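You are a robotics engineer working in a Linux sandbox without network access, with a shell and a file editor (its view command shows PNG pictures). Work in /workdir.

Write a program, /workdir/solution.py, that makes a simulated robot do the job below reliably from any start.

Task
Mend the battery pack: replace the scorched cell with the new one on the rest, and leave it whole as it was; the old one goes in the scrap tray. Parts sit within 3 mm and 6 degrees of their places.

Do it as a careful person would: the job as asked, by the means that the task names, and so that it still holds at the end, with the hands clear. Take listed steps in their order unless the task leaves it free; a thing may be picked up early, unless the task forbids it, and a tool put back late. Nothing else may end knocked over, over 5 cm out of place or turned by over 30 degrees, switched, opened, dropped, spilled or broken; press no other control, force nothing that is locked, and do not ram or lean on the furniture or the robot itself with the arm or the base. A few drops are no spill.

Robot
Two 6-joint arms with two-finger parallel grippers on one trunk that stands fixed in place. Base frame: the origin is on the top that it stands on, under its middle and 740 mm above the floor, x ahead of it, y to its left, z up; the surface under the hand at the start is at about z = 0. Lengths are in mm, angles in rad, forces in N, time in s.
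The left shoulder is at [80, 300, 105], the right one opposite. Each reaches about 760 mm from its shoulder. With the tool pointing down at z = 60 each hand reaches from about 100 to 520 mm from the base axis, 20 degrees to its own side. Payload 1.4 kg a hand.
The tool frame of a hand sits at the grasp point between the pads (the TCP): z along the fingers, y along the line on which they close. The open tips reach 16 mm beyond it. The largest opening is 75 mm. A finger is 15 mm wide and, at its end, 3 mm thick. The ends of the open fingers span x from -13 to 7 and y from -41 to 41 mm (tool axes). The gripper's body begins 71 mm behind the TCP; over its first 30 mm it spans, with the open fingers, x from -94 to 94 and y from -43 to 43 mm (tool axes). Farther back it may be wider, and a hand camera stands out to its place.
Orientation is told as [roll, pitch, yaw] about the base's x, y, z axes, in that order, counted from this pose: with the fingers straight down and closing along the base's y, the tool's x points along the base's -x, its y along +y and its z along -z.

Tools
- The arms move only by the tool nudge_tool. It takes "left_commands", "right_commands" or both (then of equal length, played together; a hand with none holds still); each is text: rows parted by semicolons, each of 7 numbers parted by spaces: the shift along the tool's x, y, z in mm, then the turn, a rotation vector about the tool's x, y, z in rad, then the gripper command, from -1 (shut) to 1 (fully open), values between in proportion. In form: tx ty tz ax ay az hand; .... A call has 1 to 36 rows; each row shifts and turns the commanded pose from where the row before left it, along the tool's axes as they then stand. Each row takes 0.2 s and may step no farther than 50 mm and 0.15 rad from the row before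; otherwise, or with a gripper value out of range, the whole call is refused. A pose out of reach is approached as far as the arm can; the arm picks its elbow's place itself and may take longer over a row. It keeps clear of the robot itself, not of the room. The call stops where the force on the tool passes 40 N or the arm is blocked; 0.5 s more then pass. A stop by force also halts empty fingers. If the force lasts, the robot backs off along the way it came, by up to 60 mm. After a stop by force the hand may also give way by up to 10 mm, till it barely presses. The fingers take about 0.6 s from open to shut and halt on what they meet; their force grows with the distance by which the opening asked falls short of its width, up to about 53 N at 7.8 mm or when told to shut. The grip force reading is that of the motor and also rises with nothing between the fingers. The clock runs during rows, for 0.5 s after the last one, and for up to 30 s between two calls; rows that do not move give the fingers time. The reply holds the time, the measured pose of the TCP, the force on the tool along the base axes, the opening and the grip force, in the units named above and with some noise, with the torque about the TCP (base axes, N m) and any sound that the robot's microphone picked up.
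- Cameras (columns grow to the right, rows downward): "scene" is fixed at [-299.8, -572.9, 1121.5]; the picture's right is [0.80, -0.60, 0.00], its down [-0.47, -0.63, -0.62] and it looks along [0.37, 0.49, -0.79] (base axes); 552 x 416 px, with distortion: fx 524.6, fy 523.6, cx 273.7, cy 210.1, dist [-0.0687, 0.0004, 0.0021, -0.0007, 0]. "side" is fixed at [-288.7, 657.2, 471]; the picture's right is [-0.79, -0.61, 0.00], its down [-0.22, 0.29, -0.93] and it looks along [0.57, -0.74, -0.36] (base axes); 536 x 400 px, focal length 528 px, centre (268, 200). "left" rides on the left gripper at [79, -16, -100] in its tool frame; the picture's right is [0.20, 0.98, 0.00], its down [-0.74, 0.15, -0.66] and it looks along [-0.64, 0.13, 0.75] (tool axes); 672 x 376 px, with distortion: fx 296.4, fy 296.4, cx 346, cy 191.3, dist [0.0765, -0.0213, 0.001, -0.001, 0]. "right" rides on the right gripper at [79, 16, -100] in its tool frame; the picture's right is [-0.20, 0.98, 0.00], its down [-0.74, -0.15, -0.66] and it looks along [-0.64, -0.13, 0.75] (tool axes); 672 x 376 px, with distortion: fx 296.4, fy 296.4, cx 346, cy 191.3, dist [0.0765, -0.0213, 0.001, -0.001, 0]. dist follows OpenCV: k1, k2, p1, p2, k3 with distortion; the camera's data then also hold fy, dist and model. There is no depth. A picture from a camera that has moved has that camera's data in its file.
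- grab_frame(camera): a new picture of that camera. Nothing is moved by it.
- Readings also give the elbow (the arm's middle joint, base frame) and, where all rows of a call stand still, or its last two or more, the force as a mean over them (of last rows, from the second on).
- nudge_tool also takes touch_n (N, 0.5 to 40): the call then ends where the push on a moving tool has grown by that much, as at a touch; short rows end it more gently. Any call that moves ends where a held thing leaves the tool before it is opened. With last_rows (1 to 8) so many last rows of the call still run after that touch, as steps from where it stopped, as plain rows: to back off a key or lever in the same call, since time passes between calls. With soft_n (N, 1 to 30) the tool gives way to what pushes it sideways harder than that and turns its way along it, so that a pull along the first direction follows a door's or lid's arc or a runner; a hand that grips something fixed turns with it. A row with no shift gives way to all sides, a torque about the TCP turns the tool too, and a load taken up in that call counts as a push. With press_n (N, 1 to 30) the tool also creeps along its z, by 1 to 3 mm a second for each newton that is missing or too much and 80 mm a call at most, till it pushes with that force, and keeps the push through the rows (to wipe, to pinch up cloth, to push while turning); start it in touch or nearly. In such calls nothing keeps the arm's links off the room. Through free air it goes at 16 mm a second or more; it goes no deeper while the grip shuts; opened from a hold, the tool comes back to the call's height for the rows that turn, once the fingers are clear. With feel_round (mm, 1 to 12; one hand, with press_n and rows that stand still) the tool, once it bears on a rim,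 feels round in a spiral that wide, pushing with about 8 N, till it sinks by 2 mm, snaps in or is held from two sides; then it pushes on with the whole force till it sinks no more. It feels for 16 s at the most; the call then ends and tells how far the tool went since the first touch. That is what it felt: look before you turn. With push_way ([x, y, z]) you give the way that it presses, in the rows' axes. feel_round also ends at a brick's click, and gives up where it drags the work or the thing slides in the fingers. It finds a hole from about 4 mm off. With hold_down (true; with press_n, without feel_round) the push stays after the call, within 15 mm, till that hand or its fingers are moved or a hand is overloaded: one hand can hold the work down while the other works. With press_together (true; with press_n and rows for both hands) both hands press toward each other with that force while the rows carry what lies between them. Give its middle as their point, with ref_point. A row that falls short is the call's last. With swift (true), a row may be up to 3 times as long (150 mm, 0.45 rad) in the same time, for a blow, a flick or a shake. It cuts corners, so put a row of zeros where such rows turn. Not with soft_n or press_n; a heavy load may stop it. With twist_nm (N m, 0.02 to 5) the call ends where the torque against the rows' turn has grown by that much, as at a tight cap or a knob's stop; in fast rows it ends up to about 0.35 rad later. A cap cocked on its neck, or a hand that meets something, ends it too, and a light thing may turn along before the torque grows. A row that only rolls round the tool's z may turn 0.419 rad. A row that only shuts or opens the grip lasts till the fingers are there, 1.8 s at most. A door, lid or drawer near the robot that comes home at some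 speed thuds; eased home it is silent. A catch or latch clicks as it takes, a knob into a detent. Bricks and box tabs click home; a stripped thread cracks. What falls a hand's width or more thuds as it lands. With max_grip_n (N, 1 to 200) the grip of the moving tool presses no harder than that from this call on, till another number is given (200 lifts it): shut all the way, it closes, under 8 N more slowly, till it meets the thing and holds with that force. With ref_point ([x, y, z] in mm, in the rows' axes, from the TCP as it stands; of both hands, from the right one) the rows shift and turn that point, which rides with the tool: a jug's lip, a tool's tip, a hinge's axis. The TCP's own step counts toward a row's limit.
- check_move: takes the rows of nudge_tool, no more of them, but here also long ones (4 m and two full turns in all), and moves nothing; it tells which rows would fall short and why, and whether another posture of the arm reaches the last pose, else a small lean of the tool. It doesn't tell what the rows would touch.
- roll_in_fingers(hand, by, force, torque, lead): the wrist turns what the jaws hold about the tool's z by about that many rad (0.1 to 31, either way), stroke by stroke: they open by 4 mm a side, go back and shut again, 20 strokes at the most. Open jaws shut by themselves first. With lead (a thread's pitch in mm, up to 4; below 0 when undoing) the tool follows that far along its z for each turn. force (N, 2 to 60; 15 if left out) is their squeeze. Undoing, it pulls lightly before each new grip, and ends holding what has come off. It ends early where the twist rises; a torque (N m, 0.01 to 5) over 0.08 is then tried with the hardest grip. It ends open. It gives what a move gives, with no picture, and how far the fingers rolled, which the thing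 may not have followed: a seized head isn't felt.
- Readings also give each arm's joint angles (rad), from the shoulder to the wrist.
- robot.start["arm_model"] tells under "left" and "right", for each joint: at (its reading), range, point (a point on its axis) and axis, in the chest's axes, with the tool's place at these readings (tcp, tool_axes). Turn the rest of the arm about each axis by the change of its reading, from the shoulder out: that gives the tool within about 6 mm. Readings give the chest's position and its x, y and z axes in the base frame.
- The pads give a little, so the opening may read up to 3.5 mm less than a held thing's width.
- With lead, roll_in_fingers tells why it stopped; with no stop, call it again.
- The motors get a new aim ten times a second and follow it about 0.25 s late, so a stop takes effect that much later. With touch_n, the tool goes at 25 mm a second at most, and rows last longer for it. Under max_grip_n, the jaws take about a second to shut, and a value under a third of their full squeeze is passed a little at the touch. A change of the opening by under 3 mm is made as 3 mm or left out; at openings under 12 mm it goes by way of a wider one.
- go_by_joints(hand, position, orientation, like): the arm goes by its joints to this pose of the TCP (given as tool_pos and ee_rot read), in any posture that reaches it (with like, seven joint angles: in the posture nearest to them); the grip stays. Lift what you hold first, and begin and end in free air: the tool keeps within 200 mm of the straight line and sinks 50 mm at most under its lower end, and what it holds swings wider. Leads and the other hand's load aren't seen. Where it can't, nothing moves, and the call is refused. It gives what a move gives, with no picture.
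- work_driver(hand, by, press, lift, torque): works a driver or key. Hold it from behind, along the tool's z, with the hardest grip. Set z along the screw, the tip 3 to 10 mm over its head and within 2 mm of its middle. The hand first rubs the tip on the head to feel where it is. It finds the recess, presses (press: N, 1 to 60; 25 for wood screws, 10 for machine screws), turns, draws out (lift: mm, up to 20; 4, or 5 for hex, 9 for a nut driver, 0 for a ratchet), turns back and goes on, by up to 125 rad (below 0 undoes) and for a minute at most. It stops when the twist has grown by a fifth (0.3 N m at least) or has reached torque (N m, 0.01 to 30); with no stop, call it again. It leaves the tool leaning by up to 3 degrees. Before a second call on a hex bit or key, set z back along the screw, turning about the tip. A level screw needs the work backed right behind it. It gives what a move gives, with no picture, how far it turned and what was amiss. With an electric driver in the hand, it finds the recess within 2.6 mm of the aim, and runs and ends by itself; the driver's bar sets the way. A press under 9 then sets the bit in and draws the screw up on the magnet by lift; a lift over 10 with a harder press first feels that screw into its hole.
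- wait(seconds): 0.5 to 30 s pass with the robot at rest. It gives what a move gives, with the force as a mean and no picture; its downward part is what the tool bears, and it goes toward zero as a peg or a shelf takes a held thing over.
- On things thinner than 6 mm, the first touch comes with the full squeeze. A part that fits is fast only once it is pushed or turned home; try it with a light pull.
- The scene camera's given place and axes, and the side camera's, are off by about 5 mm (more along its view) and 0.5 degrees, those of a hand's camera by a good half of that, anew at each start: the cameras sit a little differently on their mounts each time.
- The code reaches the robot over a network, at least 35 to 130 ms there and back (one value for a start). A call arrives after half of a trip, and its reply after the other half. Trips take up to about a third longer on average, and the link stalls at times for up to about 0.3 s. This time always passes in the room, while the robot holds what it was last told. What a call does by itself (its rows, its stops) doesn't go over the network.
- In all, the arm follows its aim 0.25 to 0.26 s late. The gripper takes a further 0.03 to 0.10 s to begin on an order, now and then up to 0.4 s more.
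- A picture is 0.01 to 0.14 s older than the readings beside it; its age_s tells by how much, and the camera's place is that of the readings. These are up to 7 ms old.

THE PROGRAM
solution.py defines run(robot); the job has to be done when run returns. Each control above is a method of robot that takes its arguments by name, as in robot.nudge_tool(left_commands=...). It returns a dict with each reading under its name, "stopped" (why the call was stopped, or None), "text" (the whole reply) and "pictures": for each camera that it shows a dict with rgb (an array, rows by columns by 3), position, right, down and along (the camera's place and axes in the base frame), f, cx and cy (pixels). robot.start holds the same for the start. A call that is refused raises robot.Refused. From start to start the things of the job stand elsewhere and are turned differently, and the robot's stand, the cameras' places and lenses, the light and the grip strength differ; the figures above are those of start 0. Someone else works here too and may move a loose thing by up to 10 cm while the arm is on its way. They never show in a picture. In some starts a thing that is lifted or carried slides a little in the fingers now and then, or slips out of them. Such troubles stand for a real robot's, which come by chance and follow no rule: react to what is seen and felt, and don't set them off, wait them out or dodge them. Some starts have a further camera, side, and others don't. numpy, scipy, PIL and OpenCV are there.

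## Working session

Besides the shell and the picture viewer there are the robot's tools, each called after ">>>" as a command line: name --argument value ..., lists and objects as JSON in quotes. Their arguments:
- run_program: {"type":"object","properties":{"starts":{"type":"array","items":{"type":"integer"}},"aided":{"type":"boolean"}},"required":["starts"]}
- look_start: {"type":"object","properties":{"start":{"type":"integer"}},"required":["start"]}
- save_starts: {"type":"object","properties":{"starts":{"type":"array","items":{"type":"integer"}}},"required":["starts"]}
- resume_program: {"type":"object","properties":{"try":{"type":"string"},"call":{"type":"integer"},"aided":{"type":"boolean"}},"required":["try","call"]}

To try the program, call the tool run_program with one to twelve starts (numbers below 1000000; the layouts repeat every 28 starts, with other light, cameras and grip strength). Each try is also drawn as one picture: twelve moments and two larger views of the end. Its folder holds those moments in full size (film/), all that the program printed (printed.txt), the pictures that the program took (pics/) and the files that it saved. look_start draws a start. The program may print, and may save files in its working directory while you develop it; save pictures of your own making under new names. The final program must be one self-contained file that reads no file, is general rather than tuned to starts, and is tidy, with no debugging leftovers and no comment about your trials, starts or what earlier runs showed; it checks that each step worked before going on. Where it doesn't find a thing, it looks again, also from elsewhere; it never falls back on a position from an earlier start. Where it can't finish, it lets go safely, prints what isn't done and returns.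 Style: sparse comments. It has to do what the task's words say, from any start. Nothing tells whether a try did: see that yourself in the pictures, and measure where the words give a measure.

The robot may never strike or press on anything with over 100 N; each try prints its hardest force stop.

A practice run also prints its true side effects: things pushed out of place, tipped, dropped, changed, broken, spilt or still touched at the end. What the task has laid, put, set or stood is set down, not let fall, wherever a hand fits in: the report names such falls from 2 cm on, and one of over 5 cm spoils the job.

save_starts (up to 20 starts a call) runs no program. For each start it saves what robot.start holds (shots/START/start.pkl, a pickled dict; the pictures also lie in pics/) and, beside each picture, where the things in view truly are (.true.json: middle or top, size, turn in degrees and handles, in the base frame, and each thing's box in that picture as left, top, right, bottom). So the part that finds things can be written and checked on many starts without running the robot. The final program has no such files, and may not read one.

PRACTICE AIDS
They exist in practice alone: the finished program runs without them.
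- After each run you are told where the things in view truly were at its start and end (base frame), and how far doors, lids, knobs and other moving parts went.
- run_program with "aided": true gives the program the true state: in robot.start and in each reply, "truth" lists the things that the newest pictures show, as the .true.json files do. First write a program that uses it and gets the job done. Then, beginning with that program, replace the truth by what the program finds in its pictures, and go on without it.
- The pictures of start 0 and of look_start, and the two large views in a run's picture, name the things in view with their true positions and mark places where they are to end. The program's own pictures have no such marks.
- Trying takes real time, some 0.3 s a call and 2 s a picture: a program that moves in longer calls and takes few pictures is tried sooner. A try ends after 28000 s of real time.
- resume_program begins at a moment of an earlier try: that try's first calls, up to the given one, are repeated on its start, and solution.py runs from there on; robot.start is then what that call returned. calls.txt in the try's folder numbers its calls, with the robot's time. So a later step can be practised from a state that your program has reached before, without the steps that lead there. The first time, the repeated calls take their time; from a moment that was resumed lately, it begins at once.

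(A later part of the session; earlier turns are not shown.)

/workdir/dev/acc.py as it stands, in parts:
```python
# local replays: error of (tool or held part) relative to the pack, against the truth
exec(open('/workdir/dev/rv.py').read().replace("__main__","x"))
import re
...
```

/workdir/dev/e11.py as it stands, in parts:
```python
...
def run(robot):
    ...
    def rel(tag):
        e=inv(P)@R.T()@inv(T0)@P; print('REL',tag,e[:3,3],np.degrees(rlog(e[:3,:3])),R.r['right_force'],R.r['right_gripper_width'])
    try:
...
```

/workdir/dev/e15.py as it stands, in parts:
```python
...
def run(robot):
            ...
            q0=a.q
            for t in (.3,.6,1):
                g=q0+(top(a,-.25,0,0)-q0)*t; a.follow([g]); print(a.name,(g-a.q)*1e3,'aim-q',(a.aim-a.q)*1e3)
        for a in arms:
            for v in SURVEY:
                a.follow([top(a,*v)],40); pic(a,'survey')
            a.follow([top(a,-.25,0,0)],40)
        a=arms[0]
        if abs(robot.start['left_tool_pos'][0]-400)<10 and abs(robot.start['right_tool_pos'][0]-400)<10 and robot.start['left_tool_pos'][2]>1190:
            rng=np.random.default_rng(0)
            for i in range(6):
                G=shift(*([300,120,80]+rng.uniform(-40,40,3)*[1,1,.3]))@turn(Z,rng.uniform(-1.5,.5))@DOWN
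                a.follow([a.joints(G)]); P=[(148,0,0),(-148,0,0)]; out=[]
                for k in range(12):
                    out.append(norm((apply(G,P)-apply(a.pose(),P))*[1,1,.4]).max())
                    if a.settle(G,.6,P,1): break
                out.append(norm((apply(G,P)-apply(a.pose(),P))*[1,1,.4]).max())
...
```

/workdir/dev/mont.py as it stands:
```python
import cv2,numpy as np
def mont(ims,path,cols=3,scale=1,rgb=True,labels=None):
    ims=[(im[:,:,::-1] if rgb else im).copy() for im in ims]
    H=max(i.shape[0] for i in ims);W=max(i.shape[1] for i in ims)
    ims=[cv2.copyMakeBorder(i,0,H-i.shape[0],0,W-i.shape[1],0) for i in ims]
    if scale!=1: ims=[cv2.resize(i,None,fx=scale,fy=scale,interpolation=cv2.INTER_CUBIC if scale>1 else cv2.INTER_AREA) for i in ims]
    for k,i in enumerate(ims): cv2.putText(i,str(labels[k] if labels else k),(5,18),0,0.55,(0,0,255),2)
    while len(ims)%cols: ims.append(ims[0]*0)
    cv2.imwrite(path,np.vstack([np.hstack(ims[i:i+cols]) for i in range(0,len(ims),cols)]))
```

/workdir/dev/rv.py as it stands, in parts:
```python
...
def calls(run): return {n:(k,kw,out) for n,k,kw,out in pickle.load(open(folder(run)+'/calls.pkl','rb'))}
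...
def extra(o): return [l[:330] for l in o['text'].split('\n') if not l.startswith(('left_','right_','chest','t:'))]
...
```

```bash
cd /workdir && cat src/g_task.py; cat dev/tail.py
```

```text
# ---------------------------------------------------------------- the job

SURVEY = [(-0.15, 1.95), (0.25, 1.0), (0, -1.0), (0.1, -1.9)]
RELAY, WORTH_MOVING = 12, 1.0
LID_TRIES = [(0, -0.7), (0, -0.7), (0, 0.4), (0, -1.7), (1.2, -0.5), (-1.2, -0.5)]
TRAY_SEATS = [(0, shift(z=13) @ turn(Z, angle)) for angle in np.arange(12) * np.pi / 6]


class Job:
    def __init__(self, robot):
        self.robot = robot
        self.arms = left, right = [Arm(robot, 'left', 1), Arm(robot, 'right', -1)]
        left.other, right.other = right, left
        self.scene = Scene(self.arms)
        self.done, self.origin, self.benches = set(), None, []

    # Looking

    def look(self, arm, wanted=(), pictures=None):
        view = View((pictures or self.robot.grab_frame(camera=arm.name)['pictures'])[arm.name], arm)
        self.scene.observe(view, [self.scene.root(part) for part in wanted])
        return view

    def confirm(self, arm, part):
        view, root = self.look(arm, [part]), self.scene.root(part)
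        if root.seen is not view:
            root.seen = None
            raise Setback('the %s is not where it was' % root.name)

    def survey(self, wanted, pictures=None):
        """Looks all over the table from above."""
        scene = self.scene
        first = [scene.shell] * (scene.shell in wanted)
        views = [self.look(arm, first, pictures) for arm in self.arms if pictures]
        for arm in self.arms:
            self.go_home(arm)
        for arm in self.arms:
            for wrist in SURVEY:
                arm.follow([mirrored(arm, np.r_[-0.65, -0.25, -0.27, 1.48, wrist])], 40)
                views.append(self.look(arm, first))
            self.go_home(arm)
        for view in views:
            scene.age(view.arm, view.q)
            for part in wanted:
                if part is not scene.shell:
                    scene.track(view, part, part.seen is None)
            scene.chart(view)

    def view_of(self, point, eyes):
        """Looks at a point from a side other than those of the earlier looks."""
        cost, *plan = plan_view(self.scene, point, eyes)
        if cost > UNFIT:
            raise Setback('there is no place to look from')
        arm, q = plan
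        self.go_home(arm.other)
        self.travel(arm, q)
        eyes.append((arm.pose() @ arm.mount)[:3, 3])
        return arm

    def find(self, part):
        part, eyes = self.scene.root(part), []
        while part.seen is None and part.local is not None and len(eyes) < 3:
            self.look(self.view_of(self.scene.pose(part)[:3, 3], eyes), [part])
        if part.seen is None:
            self.survey([part])
        if part.seen is None:
            raise Setback('the %s is not to be seen' % part.name)

    def inspect(self):
        """Tells which bay holds the scorched cell, which way each cell points, and the connector's side."""
        scene, eyes = self.scene, []
        votes = np.zeros((len(BAYS) + 1, 3, HIDDEN + 1))

        def count(view, xs, ys, z):
            points = apply(inverse(scene.camera(view)) @ scene.pose(scene.shell), list(itertools.product(xs, ys, [z])))
            return np.bincount(view.colour_at(project(points)), minlength=HIDDEN + 1) / len(points)

        for x in (0, 70, -70, 0):
            view = self.look(self.view_of(apply(scene.pose(scene.shell), [x, 0, 12]), eyes))
            for i, bay in enumerate(BAYS):
                votes[i] += [count(view, bay[0, 3] + np.linspace(*span, 8), (-3, 0, 3), 20.5)
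                             for span in ((-20, 20), (27, 31), (-31, -27))]
            votes[-1, 1:] += [count(view, range(-15, 16), (24 * s, 28 * s), 9.5) for s in (1, -1)]
            seen = votes[:-1, :, :HIDDEN].sum(2)
            teal = votes[:-1, 0, TEAL] / (seen[:, 0] + 0.01)
            ways = votes[:-1, 1, RED] / (seen[:, 1] + 0.01) - votes[:-1, 2, RED] / (seen[:, 2] + 0.01)
            if seen.min() < 0.5 or (teal < 0.3).sum() != 1 or abs(ways).min() < 0.3:
                continue
            for cell, i in zip([scene.old] + scene.cells, np.argsort(teal)):
                cell.seat = BAYS[i] @ turn(Z, np.pi * (ways[i] < 0))
                scene.put(cell, scene.shell, cell.seat, SEATED * [4, 1, 1, 1, 1, 1])
            scene.new.seat = scene.old.seat
            side = votes[-1, 1, YELLOW] - votes[-1, 2, YELLOW]
            if abs(side) > 0.1:
                scene.put(scene.plug, scene.shell, turn(Z, np.pi * (side < 0)), SEATED)
            return scene.track(view, scene.shell, True)
        raise Setback('the scorched cell was not made out')

    # Moving

    def travel(self, arm, q):
        if q is None:
            raise Setback('a pose is out of reach')
        arm.follow(Space(self.scene, arm, max(arm.width, arm.opening)).path(q), 25 if self.scene.load(arm) else 38)

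    def go_home(self, arm):
        if not arm.in_step:
            arm.reset_aim()
        if abs(arm.q - mirrored(arm, HOME)).max() > 0.1:
            arm.opening = 0
            self.travel(arm, mirrored(arm, HOME))

    def over(self, arm, T, height):
        """A load comes and goes straight up and down, an empty hand along its fingers."""
        return (raised if self.scene.load(arm) else backed)(T, height)

    def rise(self, arm, height=HOVER):
        goals = (self.over(arm, arm.pose(), height * share) for share in (1, 0.8, 0.6, 0.4))
        arm.line(next((goal for goal in goals if arm.joints(goal) is not None), arm.pose()), 12, free=False)

    def hover(self, arm, part, tool, height=HOVER):
        """Brings the tool over its pose in the part's frame, following the part by sight."""
        scene = self.scene
        high = arm.joints(self.over(arm, scene.pose(part) @ tool, height + 25))
        extra = 25 * (not scene.load(arm) and Space(scene, arm, arm.opening).cost(high) < 2)
        for _ in range(4):
            self.travel(arm, arm.joints(self.over(arm, scene.pose(part) @ tool, height + extra)))
            self.confirm(arm, part)
            goal = scene.pose(part) @ tool
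            if Space(scene, arm, arm.width, scene.shell, True, part).work(goal, exits=()) > UNFIT:
                raise Setback('the %s has to be reached another way' % part.name)
            error = offset(self.over(arm, goal, height + extra), arm.pose())
            if norm(error[:3]) < 12 and norm(error[3:]) < 0.1:
                return
        raise Setback('the hand did not come to rest over the %s' % part.name)

    def descend(self, arm, part, tool, height, tolerance):
        for first in (True, False):
            arm.line(self.over(arm, self.scene.pose(part) @ tool, height), 12)
            if self.look(arm, [part]) is self.scene.root(part).seen or not first:
                break
            arm.line(self.over(arm, self.scene.pose(part) @ tool, HOVER), 12)
            self.confirm(arm, part)
        goal = self.over(arm, self.scene.pose(part) @ tool, height)
        if norm(offset(arm.pose(), goal)[:3]) > 12:
            raise Setback('the %s has moved' % part.name)
        arm.settle(goal, tolerance)

    # Handling

    def close_on(self, arm, part, tool, opening):
        scene, arm.opening = self.scene, opening
        self.hover(arm, part, tool)
        self.descend(arm, part, tool, 22, 1.2)
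        arm.line(scene.pose(part) @ tool, 8)
        arm.settle(scene.pose(part) @ tool, 1.5, tries=3)
        if norm(offset(scene.pose(part) @ tool, arm.pose())[:3]) > 4:
            raise Setback('the fingers did not get round the %s' % part.name)
        arm.grip(0)
        if not -4 < arm.width - part.width(tool) < 2:
            arm.held_width = 0
            raise Setback('the fingers missed the %s' % part.name)
        scene.shake(scene.root(part), 1.5)

    def held_as(self, arm, part, grasp, local):
        """Where the part lies in the fingers that have just shut on it."""
        error = offset(arm.pose() @ inverse(grasp), self.scene.pose(part))
        return local @ twist(error * [1, 0, 1, 0, 1, 0])

    def take(self, arm, part, local):
        self.scene.bare |= self.scene.distances(self.scene.family(part)) < 15
        self.scene.put(part, arm, local, IN_HAND)
        arm.weight = part.weight

    def release(self, arm, parent, local, spread):
        arm.ease_off()
        self.scene.put(self.scene.load(arm), parent, local, spread)
        arm.grip(min(arm.width + 14, 75))
        self.rise(arm)

    def came_free(self, arm):
        with contextlib.suppress(Setback):
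            low = HOVER + 25 - arm.pose()[2, 3]
            if arm.force or low > 15:
                arm.ease_off()
            if not self.scene.load(arm) and arm.opening == 0 and arm.width > 5:
                arm.grip(min(arm.width + 14, 75))
            if low > 15:
                self.rise(arm, low)
            return True

    def withdraw(self):
        """Brings both hands up into free air, a pulling one first."""
        stuck = [arm for arm in sorted(self.arms, key=lambda arm: -arm.force) if not self.came_free(arm)]
        for arm in stuck:
            with contextlib.suppress(Setback):
                if arm.other not in stuck:
                    self.go_home(arm.other)
            self.came_free(arm)
        for arm in self.arms:
            if not arm.in_step:
                arm.reset_aim()

    def goal_cost(self, arm, part, local, base, seats):
        return min(plan_place(self.scene, arm, part, local, base, seats)[0], RELAY) if seats else 0

    def best_grasp(self, part, pose, base, seats):
        return plan_pick(self.scene, part, pose, lambda arm, local: self.goal_cost(arm, part, local, base, seats))

    def pick(self, part, base=None, seats=()):
        """Takes a loose part, if possible so that it can go straight to one of the seats."""
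        self.find(part)
        cost, *plan = self.best_grasp(part, self.scene.pose(part), base, seats)
        if cost > UNFIT:
            part.seen = None
            raise Setback('the %s is out of reach' % part.name)
        arm, grasp, local = plan
        self.go_home(arm.other)
        self.close_on(arm, part, grasp, opening_for(part, local))
        self.take(arm, part, self.held_as(arm, part, grasp, local))
        if part is self.scene.shell:
            self.origin = self.origin or (arm, arm.q, part.local)
        self.rise(arm)

    def hold_down(self, arm, part, hold, opening):
        arm.opening = opening
        if opening:
            self.close_on(arm, part, hold, opening)
        else:
            self.hover(arm, part, hold)
            self.descend(arm, part, hold, 12, 1.0)
            arm.line(raised(self.scene.pose(part) @ hold, -2), 6, free=False)
        arm.push(-HOLDING, rows=5)

    def pull_out(self, part, base=None, seats=()):
        """One hand holds the pack down while the other pulls the part out of its seat."""
        scene = self.scene
        self.find(scene.shell)
        cost, *plan = plan_pull(scene, part, lambda arm, local: self.goal_cost(arm, part, local, base, seats) / 6)
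        if cost > UNFIT:
            raise Setback('both hands do not fit in at the %s' % part.name)
        puller, grasp, local, (held, hold, opening) = plan
        holder = puller.other
        self.go_home(puller)
        self.hold_down(holder, held, hold, opening)
        self.close_on(puller, part, grasp, opening_for(part, local))
        gap = (holder.pose() - scene.pose(held) @ hold)[:3, 3]
        if norm(gap[:2]) > 13 or gap[2] < -18:
            raise Setback('the holding fingers slid off')
        local, q, start = self.held_as(puller, part, grasp, local), puller.q, puller.pose()
        pressed = holder.pose()[2, 3]
        for force in np.linspace(0, HARDEST, 10)[2:]:
            puller.push(force, q, 2)
            lift, yielded = puller.pose()[2, 3] - start[2, 3], holder.pose()[2, 3] - pressed
            if lift > 22 or yielded > 4:
                break
        if lift < 22 + 2.2 * max(yielded, 0):
            scene.tight = True
            raise Setback('the %s sits too tight' % part.name)
        self.take(puller, part, local)
        with contextlib.suppress(Shortfall):
            puller.line(raised(start, HOVER), 15, free=False)
        self.withdraw()
        scene.shake(scene.shell, 3)
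        self.look(holder, [scene.shell])

    def lay_down(self, arm, base, seat):
        """Sets the held part down on the table or in the tray."""
        scene, part = self.scene, self.scene.load(arm)
        if base:
            self.hover(arm, base, seat @ inverse(part.local))
        else:
            self.travel(arm, arm.joints(raised(seat @ inverse(part.local), HOVER)))
            self.look(arm, [part])
        goal = scene.pose(base) @ seat @ inverse(part.local)
        arm.line(raised(goal, 10), 10)
        arm.settle(raised(goal, 10), 2.5, apply(part.local, part.ends()), 3)
        arm.line(raised(goal, -6), 5, free=False)
        error = offset(scene.pose(base) @ seat, scene.pose(part))
        if error[2] > 13:
            scene.bare &= norm(MAP - goal[:3, 3] * [1, 1, 0]) > 30
            raise Setback('something lies under the %s' % part.name)
        self.release(arm, None, scene.pose(base) @ seat @ twist(error * [1, 1, 0, 0, 0, 1]),
                     ON_TABLE * part.play * [0.05, 0.05, 1, 1, 1, 0.1])
        self.look(arm, [part])

    def park(self, part, base=None, seats=()):
        """Lays the held part on bare table, from where it can go on to one of the seats."""
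        scene, arm = self.scene, part.parent
        self.go_home(arm.other)
        space, options = Space(scene, arm, arm.width + 14, alone=True), []
        near = scene.pose(part)
        if seats:
            near = shift(330) @ turn(Z, heading(near))
        elif part in scene.clips:
            near = scene.pose(scene.shell) @ shift(2.2 * part.seat[0, 3])
        for cost, spot in free_spots(scene, part, near)[:2000]:
            if len(options) == 40:
                break
            cost += space.work(spot @ inverse(part.local))
            if cost < UNFIT:
                options.append((cost, spot))
        if seats:
            options = [(cost + self.best_grasp(part, spot, base, seats)[0], spot) for cost, spot in options]
        cost, *spot = cheapest(options)
        if cost > UNFIT:
            raise Setback('there is no room to put the %s down' % part.name)
        self.lay_down(arm, None, *spot)

    def fetch(self, part, base, seats):
        """Gets the part into a hand that can take it to a seat, by way of the table if need be."""
        for _ in range(4):
            if part.parent not in self.arms:
                self.find(base or part)
                self.pick(part, base, seats)
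            cost, *seat = plan_place(self.scene, part.parent, part, part.local, base, seats)
            if cost < RELAY:
                self.go_home(part.parent.other)
                return part.parent, *seat
            self.park(part, base, seats)
        raise Setback('no grasp takes the %s to its place' % part.name)

    def lower(self, arm, part, seat, entry, clearance):
< truncated lines 324-383 >
...nverse(cell.local))
        self.descend(arm, scene.shell, seat @ inverse(cell.local), 22, 2)
        self.lower(arm, cell, seat, 12, 7)
        self.press_in(arm, cell, seat, 30)
        self.release(arm, scene.shell, seat, SEATED)
        self.check_new_cell(arm)

    def check_new_cell(self, arm):
        scene, cell = self.scene, self.scene.new
        scene.put(cell, scene.shell, cell.seat, SEATED * [5, 2, 20, 1, 100, 10])
        if self.look(arm, [cell]) is not cell.seen or self.misfit(cell, cell.seat)[:, 2].max() > 3:
            raise Setback('the new cell is not home')
        scene.put(cell, scene.shell, cell.seat, SEATED * [4, 1, 2, 1, 10, 1])
        self.done.add(cell)

    def press_new_cell(self):
        """Presses on the higher end of a cell that has not gone home."""
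        scene, cell = self.scene, self.scene.new
        place = np.clip(300 * cell.local[2, 0], -15, 15)
        scene.put(cell, scene.shell, cell.seat, SEATED)
        spaces = [Space(scene, arm, 0, scene.shell, alone=True) for arm in self.arms]
        cost, arm, hold = cheapest((space.work(scene.pose(cell) @ hold, -FIRM, [backed]) + abs(hold[0, 3] - place) / 8,
                                    space.arm, hold) for space in spaces for _, hold, _ in presses_on(cell))
        if cost > UNFIT:
            raise Setback('the new cell is out of reach')
        self.go_home(arm.other)
        self.hold_down(arm, cell, raised(hold, 4), 0)
        self.withdraw()
        self.check_new_cell(self.view_of(scene.pose(cell)[:3, 3], []))

    def close_lid(self):
        scene, lid = self.scene, self.scene.lid
        arm, seat = self.fetch(lid, scene.shell, [(0, lid.seat)])
        space = Space(scene, arm, arm.width, alone=True)
        asides = [shift(y=y) @ seat @ inverse(lid.local) for y in (-45, 45)]
        _, aside = cheapest((space.work(scene.pose(scene.shell) @ T) + (T @ arm.mount)[1, 3] * np.sign(T[1, 3]) / 15, T)
                            for T in asides)
        self.hover(arm, scene.shell, aside, 35)
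        arm.line(raised(scene.pose(scene.shell) @ seat @ inverse(lid.local), 30), 12)
        x, y = LID_TRIES[scene.misses % len(LID_TRIES)]
        aim = shift(x, y * (scene.plug.local[1, 1] if scene.plug in scene.known() else 1)) @ seat
        self.lower(arm, lid, aim, 8, 10)
        self.press_in(arm, lid, aim, 8)
        self.look(arm, [lid])
        if self.misfit(lid, seat)[:, 2].max() > 2.2:
            raise Setback('the lid did not go on')
        self.release(arm, scene.shell, seat, SEATED)
        self.done.add(lid)

    def clip_on(self, clip):
        scene, pack = self.scene, self.scene.shell
        turned = heading(inverse(scene.pose(pack)) @ scene.pose(clip))
        seats = [(1 - np.cos(turned + flip), clip.seat @ turn(Z, flip)) for flip in (0, np.pi)]
        arm, seat = self.fetch(clip, pack, seats)
        self.hover(arm, pack, seat @ inverse(clip.local))
        for y in 0, 0, 1, -1:
            self.descend(arm, pack, seat @ inverse(clip.local), 30, 3)
            self.lower(arm, clip, shift(y=y) @ seat, 22, 7)
            arm.line(raised(scene.pose(pack) @ seat @ inverse(clip.local), 8), 6, free=False)
            if self.misfit(clip, seat)[:, 2].mean() < 16:
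                break
            scene.P = scene.loosened(clip, SLID / 5, arm.pose())
        else:
            raise Setback('a clip did not go over the lid')
        for x in 0, 2, -2:
            self.descend(arm, pack, shift(x) @ seat @ inverse(clip.local), 8, 0.8)
            self.press_in(arm, clip, shift(x) @ seat, HARDEST)
            if arm.sounds:
                self.done.add(clip)
                return self.release(arm, pack, seat, SEATED * 3)
        raise Setback('a clip did not snap home')

    def next_step(self):
        """What is to be done next, in words and as a function; None when all is done."""
        scene = self.scene
        held = next((part for part in scene.parts if part.parent in self.arms), None)
        if scene.shell not in self.done:
            return 'bring the pack within reach of both hands', self.bring_pack
        if scene.new not in self.done:
            if held in [scene.lid] + scene.clips:
                return 'put the %s aside' % held.name, lambda: self.park(held)
            for clip in scene.clips:
                if clip.parent is scene.shell:
                    return 'take off a clip', lambda: self.pull_out(clip)
            if scene.lid.parent is scene.shell:
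                return 'take off the lid', lambda: self.pick(scene.lid)
            if scene.old.seat is None:
                return 'find the scorched cell', self.inspect
            if scene.old.parent is scene.shell:
                return 'take out the scorched cell', lambda: self.pull_out(scene.old, scene.tray, TRAY_SEATS)
            if scene.old not in self.done:
                return 'lay the scorched cell in the tray', self.scrap_old_cell
            if scene.new.parent is scene.shell:
                return 'press the new cell home', self.press_new_cell
            return 'put in the new cell', self.insert_new_cell
        if scene.lid not in self.done:
            return 'put on the lid', self.close_lid
        for clip in sorted(scene.clips, key=lambda clip: clip is not held):
            if clip not in self.done:
                return 'put on a clip', lambda: self.clip_on(clip)
        if self.origin is not None:
            return 'put the pack back', self.return_pack

    def recover(self):
        scene = self.scene
        for arm in self.arms:
            part = scene.load(arm)
            if part and arm.width < arm.held_width - 5:
                scene.put(part, None, part.flat(scene.pose(part)), ON_TABLE * part.play)
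            if arm.width < arm.held_width - 5:
                arm.held_width = arm.weight = 0
        self.withdraw()
        if scene.shell.local is not None:
            scene.shake(scene.shell, 3)

    def attempt(self, task, action):
        try:
            action()
            return True
        except Setback as setback:
            print('Could not %s this time: %s.' % (task, setback))
            self.recover()

    def finish(self):
        """Sets down whatever is still held, and takes both hands away."""
        for arm in self.arms:
            part = self.scene.load(arm)
            for _ in range(3):
                if part and part.parent is arm:
                    self.attempt('set the %s down' % part.name, lambda: self.park(part))
        for arm in self.arms * 2:
            if not self.scene.load(arm):
                self.attempt('take the %s hand away' % arm.name, lambda: self.go_home(arm))

    def run(self):
        scene = self.scene
        self.attempt('look around', lambda: self.survey([scene.shell, scene.tray, scene.new], self.robot.start['pictures']))
        self.work()

    def work(self):
        scene, setbacks = self.scene, 0
        while (step := self.next_step()) and scene.misses < 7 and setbacks < 25:
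            scene.misses = 0 if self.attempt(*step) else scene.misses + 1
            setbacks += scene.misses > 0
        self.finish()
        print('Not done: %s, and all that follows.' % step[0] if step else 'The pack is mended.')


def run(robot):
    Job(robot).run()


# ======== debug tail
import gzip, pickle, time, copy, glob, traceback, io
RESUME = None
class Spy:
    def __init__(s, robot): s.r = robot; s.start = robot.start; s.Refused = robot.Refused; s.n = 0; s.t = 0; s.log = []; s.truth = None
    def __getattr__(s, k):
        if k.startswith('__') or k == 'r': raise AttributeError(k)
        def call(**kw):
            s.n += 1; out = getattr(s.r, k)(**kw); s.t = out.get('t', s.t)
            if out.get('truth'): s.truth = out['truth']
            if out.get('stopped') or out.get('heard') or 'out of reach' in out['text']: note('  !', k, out.get('stopped'), out.get('heard'), 'REACH' * ('out of reach' in out['text']))
            s.log.append((s.n, k, kw, {a: b for a, b in out.items() if a not in ('pictures',)}))
            if k == 'grab_frame': s.pic = out['pictures'][kw['camera']]
            return out
        return call
NOTES = []
def note(*a): NOTES.append('%3d %5.1f ' % (SPY.n, SPY.t) + ' '.join(str(x) for x in a))
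def freeze(job):
    class P(pickle.Pickler):
        def persistent_id(s, o): return 'robot' if isinstance(o, Spy) else ('view' if isinstance(o, View) else None)
        def reducer_override(s, o):
            return (str, ('CLASS' + o.__name__,)) if False else NotImplemented
    def plain(o, memo):
        if id(o) in memo: return ('ref', memo[id(o)])
        if isinstance(o, (Spy, View)): return ('x', type(o).__name__)
        if isinstance(o, (Job, Scene, Arm, Part)):
            memo[id(o)] = k = len(memo); return ('obj', k, type(o).__name__, {a: plain(b, memo) for a, b in vars(o).items() if a not in ('solids', 'hull', 'rests', 'marks', 'play', 'blur', 'depth', 'handle')})
        if isinstance(o, (list, set, tuple)): return (type(o).__name__, [plain(x, memo) for x in o])
        if isinstance(o, dict): return ('dict', [(plain(a, memo), plain(b, memo)) for a, b in o.items()])
        return ('v', copy.deepcopy(o))
    return plain(job, {})
def thaw(data, job, robot):
    objs = {}; arms = iter(job.arms); sc = job.scene
    def which(name, d):
        if name == 'Job': return job
        if name == 'Scene': return sc
        if name == 'Arm': return job.arms[d['name'][1] == 'right']
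        return next(p for p in sc.parts if p.slot == d['slot'][1])
    def un(t):
        if t[0] == 'ref': return objs[t[1]]
        if t[0] == 'x': return robot if t[1] == 'Spy' else 'view'
        if t[0] == 'obj':
            objs[t[1]] = o = which(t[2], t[3])
            for a, b in t[3].items(): setattr(o, a, un(b))
            return o
        if t[0] in ('list', 'set', 'tuple'): return {'list': list, 'set': set, 'tuple': tuple}[t[0]](un(x) for x in t[1])
        if t[0] == 'dict': return {un(a): un(b) for a, b in t[1]}
        return t[1]
    return un(data)
def overlay(S, v, sc=1.3):
    im = cv2.resize((255 * np.clip(v.rgb / 255., 0, 1) ** 0.7).astype(np.uint8), None, fx=sc, fy=sc, interpolation=cv2.INTER_CUBIC)
    o, p, n, sd = S.edges(v, S.known(), S.zero)
    if len(o):
        pl, s = v.crossings(project(p), n, sd, 4); ok = ((abs(pl) < 1.3) & (s > .2)).any(1)
        for u, k in zip(project(p), ok): cv2.circle(im, tuple(np.round(((u + .5) * sc - .5) * 8).astype(int)), 7, (0, 0, 255) if k else (255, 0, 255), -1, cv2.LINE_AA, 3)
    return im
def vs_truth(S, truth=None, only=None):
    out = []; truth = [t for t in truth or SPY.truth or [] if 'centre' in t]
    for p, name in [(S.lid, 'battery lid'), (S.clips[0], 'lid clip'), (S.clips[1], 'lid clip'), (S.old, 'scorched cell'), (S.new, 'cell'), (S.cells[0], 'cell')]:
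        ts = [t for t in truth if t['name'] == name]
        if p in S.known() and ts and (only is None or p in only):
            T = S.pose(p); t = min(ts, key=lambda t: norm(T[:3, 3] - t['centre']))
            out.append('%s(%.0f,%.0f,%.0f|%.0f)' % (p.name[:3], *(T[:3, 3] - t['centre']), (np.degrees(heading(T)) - t['yaw'] + 90) % 180 - 90))
    return ' '.join(out)
def brief(x):
    if isinstance(x, (Part, Arm)): return x.name
    if isinstance(x, np.ndarray) and x.shape == (4, 4): return 'T(%.0f,%.0f,%.0f|%.0f,t%.0f)' % (*x[:3, 3], np.degrees(heading(x)), min(np.degrees(tilt(x)), 180 - np.degrees(tilt(x))))
    if isinstance(x, (int, float)): return '%.4g' % x
    return '.'
def traced(cls, name, after=None):
    f = getattr(cls, name)
    def g(s, *a, **k):
        if not after: note(name, *map(brief, a))
        out = f(s, *a, **k)
        if after: after(s, out, *a)
        return out
    setattr(cls, name, g)
def instrument():
    for n in 'survey find inspect hover descend close_on release pick hold_down pull_out lay_down park lower press_in recover withdraw check_new_cell'.split():
        if hasattr(Job, n): traced(Job, n)
    traced(Job, 'misfit', lambda s, out, *a: note('  misfit', out.ravel().round(1)))
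    traced(Arm, 'settle', lambda s, out, goal, *a: note('  settle', out, (s.pose() - goal)[:3, 3].round(1), np.degrees(offset(goal, s.pose())[3:]).round(1)))
    traced(Arm, 'push', lambda s, out, f, *a: note('  push', s.name[0], round(f), s.pose()[:3, 3].round(1), 'F', np.round(SPY.log[-1][3][s.name + '_force']), 'other z %.1f' % s.other.pose()[2, 3], np.round(SPY.log[-1][3][s.other.name + '_force'])))
    traced(Arm, 'grip', lambda s, out, o: note('  grip', s.name[0], round(o), s.width))
    look, step, accept = Job.look, Job.next_step, Scene.accept
    Q = []
    def acc(s, view, fitted, P):
        if not any(isinstance(k, Arm) for k in fitted[2]): Q.append('%s %.2f' % ('+'.join(k.name[:4] for k in s.parts if k in fitted[2]), fitted[2].get(None, 0)))
        return accept(s, view, fitted, P)
    def look2(s, arm, wanted=(), pictures=None):
        n = SPY.n + (pictures is None)
        pictures = pictures or s.robot.grab_frame(camera=arm.name)['pictures']
        pickle.dump((freeze(s), arm.name, pictures[arm.name], SPY.truth), gzip.open('look_%03d.pkl' % n, 'wb', 1))
        S = s.scene; Q.clear(); root = S.root(wanted[0]) if wanted else S.shell; rel = lambda: inverse(arm.pose()) @ S.pose(root) if root.local is not None else np.eye(4)
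        before = rel(); t = time.process_time(); v = look(s, arm, wanted, pictures); d = offset(before, rel())
        note('  look', arm.name[0], root.name, 'OK' if root.seen is v else 'MISS', d[:3].round(1), np.degrees(d[3:]).round(1), '; '.join(Q), '%.1fs' % (time.process_time() - t), vs_truth(S, None, [S.load(arm), root] + [S.lid if S.lid.parent is S.shell else S.cells[0]] * (root is S.shell)))
        if S.known():
            im = overlay(S, v); cv2.putText(im, '%d %s %s' % (n, root.name, 'OK' if root.seen is v else 'MISS'), (8, 22), 0, .7, (255, 255, 0), 2); cv2.imwrite('ov_%03d.jpg' % n, im[..., ::-1])
        return v
    def step2(s):
        out = step(s); note('STEP', out and out[0]); pickle.dump(freeze(s), gzip.open('step_%03d.pkl' % SPY.n, 'wb', 1)); return out
    Job.look, Job.next_step, Scene.accept = look2, step2, acc
    init = Setback.__init__
    Setback.__init__ = lambda s, *a: (note('SETBACK', *a), init(s, *a))[1]
def run(robot):
    global SPY
    np.set_printoptions(precision=2, suppress=True, linewidth=200)
    SPY = Spy(robot); instrument()
    try:
        if RESUME:
            folder, SPY.n = RESUME; SPY.start = pickle.load(open('/workdir/runs/%s/start.pkl' % folder, 'rb'))
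            job = Job(SPY); thaw(pickle.load(gzip.open('/workdir/runs/%s/step_%03d.pkl' % RESUME, 'rb')), job, SPY)
            pickle.dump(SPY.start, open('start.pkl', 'wb')); job.work()
        else:
            pickle.dump(robot.start, open('start.pkl', 'wb')); Job(SPY).run()
    except Exception:
        print(traceback.format_exc()[-900:])
    finally:
        open('notes.txt', 'w').write('\n'.join(NOTES) + '\n'); pickle.dump(SPY.log, open('calls.pkl', 'wb'))
```

```bash
cd /workdir && sed -n 320,386p src/g_task.py; cat dev/n.sh; cat dev/rv.py; cat dev/ed.py; ls runs | tail -12
```

```text
            self.park(part, base, seats)
        raise Setback('no grasp takes the %s to its place' % part.name)

    def lower(self, arm, part, seat, entry, clearance):
        """Lowers the held part so that it is exactly over its seat at the height where it enters."""
        goal = self.scene.pose(self.scene.shell) @ seat @ inverse(part.local)
        q = arm.joints(raised(goal, entry))
        if q is None:
            raise Setback('a pose is out of reach')
        q[1] += clearance / jacobian(arm.side, q)[2, 1]
        arm.line(arm.pose(q), 10)
        arm.settle(arm.pose(q), 0.5, apply(part.local, part.ends()), 8)
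        arm.dip(clearance + 4, 4)

    def misfit(self, part, seat):
        """How far the part's ends are from their places in the pack."""
        pose = inverse(self.scene.pose(self.scene.shell) @ seat) @ self.scene.pose(part)
        return apply(pose, part.ends()) - part.ends()

    def press_in(self, arm, part, seat, force):
        scene, arm.sounds = self.scene, ''
        arm.line(scene.pose(scene.shell) @ seat @ inverse(part.local), 4, free=False)
        q = arm.q
        for share in (0.35, 0.6, 0.8, 1) if force > 10 else (1,):
            if not arm.sounds:
                arm.push(-force * share, q, 2)
        arm.push(-3)
        scene.shake(scene.shell, 1)
        scene.P = scene.loosened(part, SLID / 5, arm.pose())

    # Steps

    def move_pack(self, spots):
        arm, spot = self.fetch(self.scene.shell, None, spots)
        self.lay_down(arm, None, spot)

    def bring_pack(self):
        """Puts the pack where both hands can work on it, unless it lies well enough."""
        if not self.origin:
            self.find(self.scene.shell)
            here, _, *self.benches = plan_bench(self.scene)
            if here[0] < cheapest(self.benches)[0] + WORTH_MOVING:
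                return self.done.add(self.scene.shell)
        self.move_pack(self.benches)
        self.done.add(self.scene.shell)

    def return_pack(self):
        scene, (arm, q, local) = self.scene, self.origin
        spots = [(0, scene.shell.flat(arm.pose(q) @ local))]
        if on_map(scene.distances([scene.tray]), apply(spots[0][1], np.linspace(*scene.shell.ends()))).min() < 20:
            spots = free_spots(scene, scene.shell, spots[0][1], 3)[:20]
        self.move_pack(spots)
        self.origin = None

    def scrap_old_cell(self):
        scene = self.scene
        arm, seat = self.fetch(scene.old, scene.tray, TRAY_SEATS)
        self.lay_down(arm, scene.tray, seat)
        self.done.add(scene.old)

    def insert_new_cell(self):
        scene, cell = self.scene, self.scene.new
        arm, seat = self.fetch(cell, scene.shell, [(0, cell.seat)])
        self.hover(arm, scene.shell, seat @ inverse(cell.local))
        self.descend(arm, scene.shell, seat @ inverse(cell.local), 22, 2)
        self.lower(arm, cell, seat, 12, 7)
        self.press_in(arm, cell, seat, 30)
#!/bin/bash
# n.sh RUNFOLDER FROM TO
awk -v a=$2 -v b=$3 '$1>=a && $1<=b' /workdir/runs/$1/notes.txt | grep -v " descend\| find \| STEP\| hover" | sed 's/  */ /g; s/\[ /[/g; s/ [0-9.]*s $//' | cut -c1-${4:-150}
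# helpers to look into a run
import sys,glob,pickle,os,time
sys.path.insert(0,'/workdir/dev')
for f in sorted(glob.glob('/workdir/src/[a-g]_*.py')): exec(compile(open(f).read(),f,'exec'))
exec(open('/workdir/dev/tail.py').read())
from mont import mont
np.set_printoptions(precision=2,suppress=True,linewidth=200)
def folder(run): return sorted(glob.glob('/workdir/runs/%s*'%run))[0]
def calls(run): return {n:(k,kw,out) for n,k,kw,out in pickle.load(open(folder(run)+'/calls.pkl','rb'))}
class Fake:
    class Refused(Exception): pass
    def __init__(s,st): s.start=st
def blank(run): R=Fake(pickle.load(open(folder(run)+'/start.pkl','rb'))); return Job(R)
def at_look(run,n):
    J=blank(run); st,name,pic,tr=pickle.load(gzip.open(folder(run)+'/look_%03d.pkl'%n,'rb')); thaw(st,J,J.robot); a=J.arms[name=='right']
    return J,J.scene,View(pic,a),tr
def at_step(run,n):
    J=blank(run); thaw(pickle.load(gzip.open(folder(run)+'/step_%03d.pkl'%n,'rb')),J,J.robot); return J
def ovs(run,ns,cols=2,sc=1): mont([cv2.imread(folder(run)+'/ov_%03d.jpg'%n)[...,::-1] for n in ns],'/workdir/v/a.png',cols,sc)
if __name__=='__main__' and len(sys.argv)>2: ns=eval(sys.argv[2]); ovs(sys.argv[1],ns,2 if len(ns)<=6 else 3,1 if len(ns)<=6 else .7)
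def extra(o): return [l[:330] for l in o['text'].split('\n') if not l.startswith(('left_','right_','chest','t:'))]
def replay(run):
    """aim (as the rows add up from the last known pose) and reading per call"""
    C=calls(run); J=blank(run)
    for n,(k,kw,o) in C.items():
        if k=='nudge_tool' or k=='go_by_joints': yield n,k,kw,o,J.arms[('right_commands' in kw) or kw.get('hand')=='right']
def truth_at(run,n,words=('cell','clip','batt','tray')):
    tr=pickle.load(gzip.open(folder(run)+'/look_%03d.pkl'%n,'rb'))[3] or []
    return [(t['name'],t['centre'],t.get('yaw'),t.get('tilt')) for t in tr if 'centre' in t and any(w in t['name'] for w in words)]
def sub(f,a,b,n=1):
    f='/workdir/src/'+[x for x in __import__('os').listdir('/workdir/src') if x.startswith(f)][0]
    s=open(f).read(); assert s.count(a)>=1,(f,a); open(f,'w').write(s.replace(a,b) if n==0 else s.replace(a,b,n))
def between(f,a,b,new):
    f='/workdir/src/'+[x for x in __import__('os').listdir('/workdir/src') if x.startswith(f)][0]
    s=open(f).read(); i=s.index(a); j=s.index(b,i+1); open(f,'w').write(s[:i]+new+s[j:])
030_start4
030_start5
030_start6
030_start8
030_start9
031_start16
032_start0
032_start3
032_start4
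032_start5
032_start6
032_start9
```

```bash
cd /workdir && for s in 3 4 5 6 9; do echo == $s; grep -n "STEP\|SETBACK" runs/032_start$s/notes.txt | cut -c1-110 | awk '{printf "%s | ", $0} END {print ""}' | sed 's/  */ /g' ; done
```

```text
== 3
12: 22 65.8 STEP bring the pack within reach of both hands | 31: 38 104.6 STEP take off a clip | 61: 64 143.7 STEP put the clip aside | 69: 72 159.9 STEP take off a clip | 98:100 204.1 STEP put the clip aside | 106:108 220.7 STEP take off the lid | 117:118 243.6 STEP put the lid aside | 125:125 254.2 STEP find the scorched cell | 130:131 267.2 STEP take out the scorched cell | 143:140 286.6 SETBACK the pack is not where it was | 146:142 291.0 STEP take out the scorched cell | 170:168 336.2 STEP lay the scorched cell in the tray | 196:195 397.5 STEP put in the new cell | 225:226 459.7 SETBACK the new cell is not home | 228:226 459.7 STEP press the new cell home | 232:228 467.7 SETBACK the pack is not where it was | 236:229 470.7 STEP press the new cell home | 240:231 473.0 SETBACK the pack is not where it was | 243:231 473.0 STEP press the new cell home | 247:233 477.1 SETBACK the new cell has to be reached another way | 250:233 477.1 STEP press the new cell home | 254:235 480.6 SETBACK the pack is not where it was | 257:235 480.6 STEP press the new cell home | 271:252 510.5 SETBACK the new cell is not home | 274:252 510.5 STEP press the new cell home | 278:254 519.4 SETBACK the pack is not where it was | 281:254 519.4 STEP press the new cell home | 
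== 4
12: 22 64.6 STEP bring the pack within reach of both hands | 31: 37 103.8 STEP take off a clip | 60: 61 140.9 STEP put the clip aside | 68: 69 162.0 STEP take off a clip | 99: 96 214.0 STEP put the clip aside | 107:104 230.1 STEP take off the lid | 118:113 250.7 STEP put the lid aside | 126:120 260.7 STEP find the scorched cell | 131:127 278.9 STEP take out the scorched cell | 156:151 326.2 STEP lay the scorched cell in the tray | 164:159 345.2 STEP put in the new cell | 175:168 358.7 SETBACK the fingers did not get round the new cell | 178:169 360.6 STEP put in the new cell | 189:178 370.5 SETBACK the fingers did not get round the new cell | 192:179 372.7 STEP put in the new cell | 205:193 388.7 SETBACK the fingers did not get round the new cell | 208:194 391.0 STEP put in the new cell | 219:207 405.5 SETBACK the fingers did not get round the new cell | 222:208 407.6 STEP put in the new cell | 233:221 421.7 SETBACK the fingers did not get round the new cell | 236:222 423.9 STEP put in the new cell | 247:235 438.5 SETBACK the fingers did not get round the new cell | 250:236 440.8 STEP put in the new cell | 261:248 455.0 SETBACK the fingers did not get round the new cell | 264:249 457.3 STEP put in the new cell | 
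== 5
12: 22 64.6 STEP bring the pack within reach of both hands | 32: 39 96.6 STEP take off a clip | 61: 70 144.6 SETBACK the clip sits too tight | 66: 76 154.7 STEP take off a clip | 75: 81 164.5 SETBACK the lid has moved | 78: 82 166.5 STEP take off a clip | 107:113 205.9 SETBACK the clip sits too tight | 112:119 216.1 STEP take off a clip | 121:124 226.6 SETBACK the lid has moved | 124:124 226.6 STEP take off a clip | 135:137 240.6 SETBACK the fingers did not get round the lid | 138:138 242.5 STEP take off a clip | 169:170 282.5 SETBACK the clip sits too tight | 174:176 292.1 STEP take off a clip | 185:188 309.6 SETBACK the fingers did not get round the lid | 188:189 311.7 STEP take off a clip | 
== 6
12: 22 68.0 STEP bring the pack within reach of both hands | 31: 38 107.1 STEP take off a clip | 59: 62 154.3 STEP put the clip aside | 67: 70 169.8 STEP take off a clip | 97: 96 218.7 STEP put the clip aside | 105:104 235.7 STEP take off the lid | 116:112 248.3 STEP put the lid aside | 124:119 258.8 STEP find the scorched cell | 127:122 267.6 STEP take out the scorched cell | 154:150 317.9 STEP lay the scorched cell in the tray | 162:158 336.9 STEP put in the new cell | 192:193 389.0 SETBACK the new cell is not home | 195:193 389.0 STEP press the new cell home | 207:205 412.9 STEP put on the lid | 230:232 459.2 STEP put on a clip | 260:263 508.5 STEP put on a clip | 290:287 551.2 STEP put the pack back | 308:303 583.8 STEP None | 
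== 9
12: 22 65.6 STEP bring the pack within reach of both hands | 31: 38 104.9 STEP take off a clip | 63: 66 156.7 SETBACK the right arm came too near the rest of the robot | 66: 72 168.6 STEP put the clip aside | 74: 80 187.9 STEP take off a clip | 103:104 227.5 STEP put the clip aside | 111:112 244.8 STEP take off the lid | 122:120 264.4 STEP put the lid aside | 125:120 264.4 SETBACK the left arm has no clear way | 128:120 264.4 STEP put the lid aside | 131:120 264.4 SETBACK the left arm has no clear way | 134:120 264.4 STEP put the lid aside | 137:120 264.4 SETBACK the left arm has no clear way | 140:120 264.4 STEP put the lid aside | 143:120 264.4 SETBACK the left arm has no clear way | 146:120 264.4 STEP put the lid aside | 150:121 289.0 SETBACK the left arm came too near the rest of the robot | 153:122 289.9 STEP put the lid aside | 157:123 293.8 SETBACK the left arm came too near the rest of the robot | 160:124 294.7 STEP put the lid aside | 164:125 296.2 SETBACK the left arm came too near the rest of the robot | 167:126 297.1 STEP put the lid aside | 171:127 298.6 SETBACK the left arm came too near the rest of the robot | 177:129 301.2 SETBACK the left arm came too near the rest of the robot | 183:131 303.8 SETBACK the left arm came too near the rest of the robot | 
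```

```bash
cd /workdir && dev/n.sh 032_start3 168 256 170
```

```text
168 336.2 look r pack OK [-0. -1. 0.4] [-0.2 0. -0.2] pack+cell+cell+cell 0.78; scor 0.96; clip 1.00 0.3s cel(-16,-5,0|-2)
168 336.2 park scorched cell scrap tray .
169 340.2 lay_down left . T(170,-170,9|89,t0)
171 347.4 look l scorched cell MISS [0. 0. -0.] [0. 0. 0.] pack+cell+cell 0.97; scra 0.97 0.2s sco(-15,-1,1|-2)
172 349.9 settle True [-0.3 -0.1 -3.9] [0.1 0.4 0. ]
173 351.7 release left . T(170,-169,9|89,t0) .
174 353.4 grip l 31 30.7
176 355.4 look l scorched cell OK [-0.4 -0.3 -0. ] [0. -0.6 0.3] pack+cell+cell 0.87; scra 1.00; scor 0.94; clip 0.82 0.2s sco(-13,-2,-0|-2)
176 355.4 pick scorched cell scrap tray .
177 361.5 close_on right scorched cell T(-0,0,13|180,t8) 39.8
179 367.7 look r scorched cell OK [2.3 -0.8 -0.3] [-0.1 -0.4 0.1] pack+cell 0.71; scor 0.74; new 0.58; clip 0.97 0.2s sco(-13,-2,-0|-1)
181 370.4 look r scorched cell OK [-0.4 -1.1 -0. ] [-0.2 0.1 -0. ] pack+cell 0.92; scor 0.72; clip 0.65 0.2s sco(-13,-2,-0|-1)
183 372.9 settle True [-0.5 0.5 -0.5] [-0. 0.2 -0. ]
185 375.8 settle True [0.7 0.8 0.3] [0.3 -0.5 -0. ]
186 377.4 grip r 0 16.7
187 379.4 lay_down right scrap tray T(0,0,13|150,t0)
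190 388.8 look r scrap tray OK [0.7 2.3 0.5] [0.2 -0. -0. ] scor 0.70; pack+cell 0.76; scra 0.93; clip 0.93 0.2s sco(-16,-9,7|-2)
191 391.4 settle True [-0.3 -1.8 2.4] [-0.4 0.3 0.5]
192 393.6 release right . T(478,-284,13|-97,t0) .
193 395.3 grip r 31 30.7
195 397.5 look r scorched cell OK [-0.7 -1. 6.5] [-0.1 1. 0.6] pack+cell 0.95; scra 0.89; scor 0.72; clip 0.89 0.2s sco(-15,-8,5|-2)
195 397.5 pick new cell pack .
195 397.5 close_on right new cell T(0,-0,13|-0,t8) 39.8
198 410.9 look r new cell OK [-3.8 -1.1 -1.9] [-0.1 0.4 0. ] new 0.96 0.1s new(-6,2,0|-2)
200 413.5 look r new cell OK [-1.3 0.4 -0.1] [0.1 0.1 0. ] new 0.92 0.2s new(-6,2,0|-2)
202 416.0 settle True [0.2 0.3 -2.4] [-0.4 0.2 -0.1]
205 419.9 settle True [-0.4 -0.4 -0.5] [-0. 0.4 -0. ]
206 421.5 grip r 0 16.7
210 433.6 look r pack OK [1.7 -2. -0.6] [-0.3 -0.3 -0. ] new 0.70; pack+cell 0.70; scra 1.00; clip 0.90 0.2s new(-13,-6,-1|-1) cel(-17,-5,0|-2)
212 435.9 look r pack OK [-0. -0.1 0.1] [-0. 0. 0.] new 0.83; pack+cell 0.81; clip 0.93 0.1s new(-13,-6,-2|-2) cel(-17,-5,0|-2)
212 435.9 settle True [0.8 -0.5 -1.9] [0.4 -0.1 0.4]
212 435.9 lower right new cell T(-34,0,12|180,t0) 12 7
215 439.9 settle True [0.3 0.2 -0.5] [-0.2 -0.3 -0.1]
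216 441.8 press_in right new cell T(-34,0,12|180,t0) 30
218 444.8 push r -10 [249.3 -141.1 23.5] F [-0. -0. 10.] other z 455.6 [0. 1. 1.]
219 446.1 push r -18 [248.4 -141.6 22.5] F [0. 1. 16.] other z 455.6 [0. 0. 0.]
220 447.3 push r -24 [245.4 -143.2 20. ] F [2. 4. 18.] other z 455.6 [-0. 0. 0.]
221 448.5 push r -30 [244.2 -144.3 16.5] F [2. 6. 20.] other z 455.6 [0. 0. 0.]
222 450.0 push r -3 [249.4 -142.3 21. ] F [-2. 1. 7.] other z 455.6 [1. 1. 1.]
222 450.0 release right pack T(-34,0,12|180,t0) .
224 457.7 grip r 31 23.2
225 459.7 check_new_cell right
226 459.7 look r pack MISS [-0.5 0.6 0.2] [0.1 0.1 0. ] scra 0.94 0.8s cel(-14,5,-41|-2)
226 459.7 SETBACK the new cell is not home
226 459.7 recover
226 459.7 withdraw
226 459.7 hold_down right new cell T(-1,2,29|111,t0) 0
228 467.7 look r pack MISS [-1.3 1.2 -0.1] [0.2 0.2 0. ] scra 0.98 1.2s cel(52,-111,-75|67)
228 467.7 SETBACK the pack is not where it was
228 467.7 recover
228 467.7 withdraw
229 470.7 grip r 31 31.0
229 470.7 hold_down right new cell T(-3,2,29|90,t10) 0
231 473.0 look r pack MISS [0.1 -0.1 0. ] [-0. -0. 0.] scra 1.00; scor 0.75 1.5s cel(54,-111,-6|67)
231 473.0 SETBACK the pack is not where it was
231 473.0 recover
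231 473.0 withdraw
231 473.0 hold_down right new cell T(1,2,29|71,t0) 0
233 477.1 look r pack OK [-15.5 -25. 0.3] [-0.2 -0. -71.2] pack+cell+cell+new 0.77; clip 1.00 0.5s cel(-68,-23,-6|-4)
233 477.1 SETBACK the new cell has to be reached another way
233 477.1 recover
233 477.1 withdraw
233 477.1 hold_down right new cell T(2,3,29|111,t10) 0
235 480.6 look r pack MISS [1.2 1.1 -0.2] [0.2 -0.2 -0. ] scra 0.94; clip 1.00 0.8s cel(-68,-23,-6|-4)
235 480.6 SETBACK the pack is not where it was
235 480.6 recover
235 480.6 withdraw
235 480.6 hold_down right new cell T(-1,-2,29|-111,t0) 0
237 489.9 look r pack OK [-2.1 -11.9 0.5] [-0.2 0.4 4.8] pack+cell+cell+cell+new 0.74; clip 0.90 0.3s cel(-69,-22,-5|1)
239 491.8 look r pack OK [-0.1 1.3 0.1] [0.1 0.1 -0.2] pack+cell+cell+new 0.60; clip 0.92 0.2s cel(-70,-23,-5|1)
241 494.4 look r pack MISS [-0.1 0.3 -0.5] [0.1 -0. -0. ] clip 0.94 1.2s cel(-70,-23,-5|1)
243 497.6 look r pack OK [0.3 -0.4 0.5] [-0. 0. 0.2] pack+cell+cell+new 0.70; clip 1.00 0.2s cel(-70,-23,-5|1)
245 499.9 look r pack MISS [0.1 0.1 -0.3] [0. -0. -0.] clip 0.96 1.0s cel(-70,-23,-5|1)
246 502.1 settle True [-0. 0.1 1.2] [-0.1 -0.1 -0.1]
248 505.8 push r -32 [251.8 -143.2 46.2] F [0. 2. 30.] other z 456.0 [0. -0. 1.]
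248 505.8 withdraw
251 510.5 check_new_cell right
252 510.5 look r pack MISS [0.7 -0.7 0. ] [-0.1 -0.1 -0. ] clip 0.96 0.5s cel(-68,-19,-5|4)
252 510.5 SETBACK the new cell is not home
252 510.5 recover
252 510.5 withdraw
252 510.5 hold_down right new cell T(-1,2,29|111,t0) 0
254 519.4 look r pack MISS [0.3 0.6 -0.5] [0.1 -0.1 -0.1] scra 1.00; clip 0.98 0.9s cel(-68,-19,-5|4)
254 519.4 SETBACK the pack is not where it was
254 519.4 recover
254 519.4 withdraw
```

```bash
cd /workdir && cat > /tmp/q.py <<'E'
exec(open('/workdir/dev/rv.py').read().replace("__main__","x"))
C=calls('032_start3')
for n in range(216,227):
    k,kw,o=C[n]; print(n,k,o.get('t'),o.get('right_tool_pos'),o.get('right_force'),o.get('right_gripper_width'),o.get('right_grasp_force'),extra(o)[:2], len(kw.get('right_commands','').split(';')))
E
python3 /tmp/q.py; python3 dev/rv.py 032_start3 "[210,212,226,228]"
```

```text
216 nudge_tool 441.8 [261.6, -125.0, 43.1] [-3.9, -3.3, 2.6] 16.7 55.6 ["right joints allow a turn about the tool's z of: [0.0, -4.363]"] 6
217 nudge_tool 443.6 [261.6, -125.3, 37.5] [-1.0, -4.2, 8.7] 16.7 55.4 ["right joints allow a turn about the tool's z of: [0.0, -4.363]"] 6
218 nudge_tool 444.8 [258.1, -128.8, 31.9] [-0.1, -0.4, 10.5] 16.7 56.4 ["right joints allow a turn about the tool's z of: [0.0, -4.363]"] 3
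219 nudge_tool 446.1 [257.0, -129.2, 30.8] [0.2, 1.0, 15.8] 16.7 56.2 ["right joints allow a turn about the tool's z of: [0.0, -4.363]"] 3
220 nudge_tool 447.3 [253.1, -129.9, 27.9] [1.7, 3.7, 17.6] 16.7 55.8 ["right joints allow a turn about the tool's z of: [0.0, -4.363]"] 3
221 nudge_tool 448.5 [252.3, -130.6, 24.2] [1.7, 5.7, 19.9] 16.7 55.6 ["right joints allow a turn about the tool's z of: [0.0, -4.363]"] 3
222 nudge_tool 450.0 [259.3, -129.5, 30.7] [-2.3, 1.4, 7.0] 16.7 55.9 ["right joints allow a turn about the tool's z of: [0.0, -4.363]"] 4
223 nudge_tool 451.4 [260.9, -128.7, 32.3] [-1.9, 1.3, 1.4] 16.7 55.8 ["right joints allow a turn about the tool's z of: [0.0, -4.363]"] 4
224 nudge_tool 457.7 [261.2, -128.7, 32.5] [0.0, 0.1, -0.1] 23.2 0.0 ["right joints allow a turn about the tool's z of: [0.0, -4.363]"] 4
225 nudge_tool 459.7 [259.1, -138.6, 74.2] [0.5, 1.4, -5.8] 23.2 0.1 ["right joints allow a turn about the tool's z of: [0.0, -4.363]"] 7
226 grab_frame None None None None None ['taken'] 1
```

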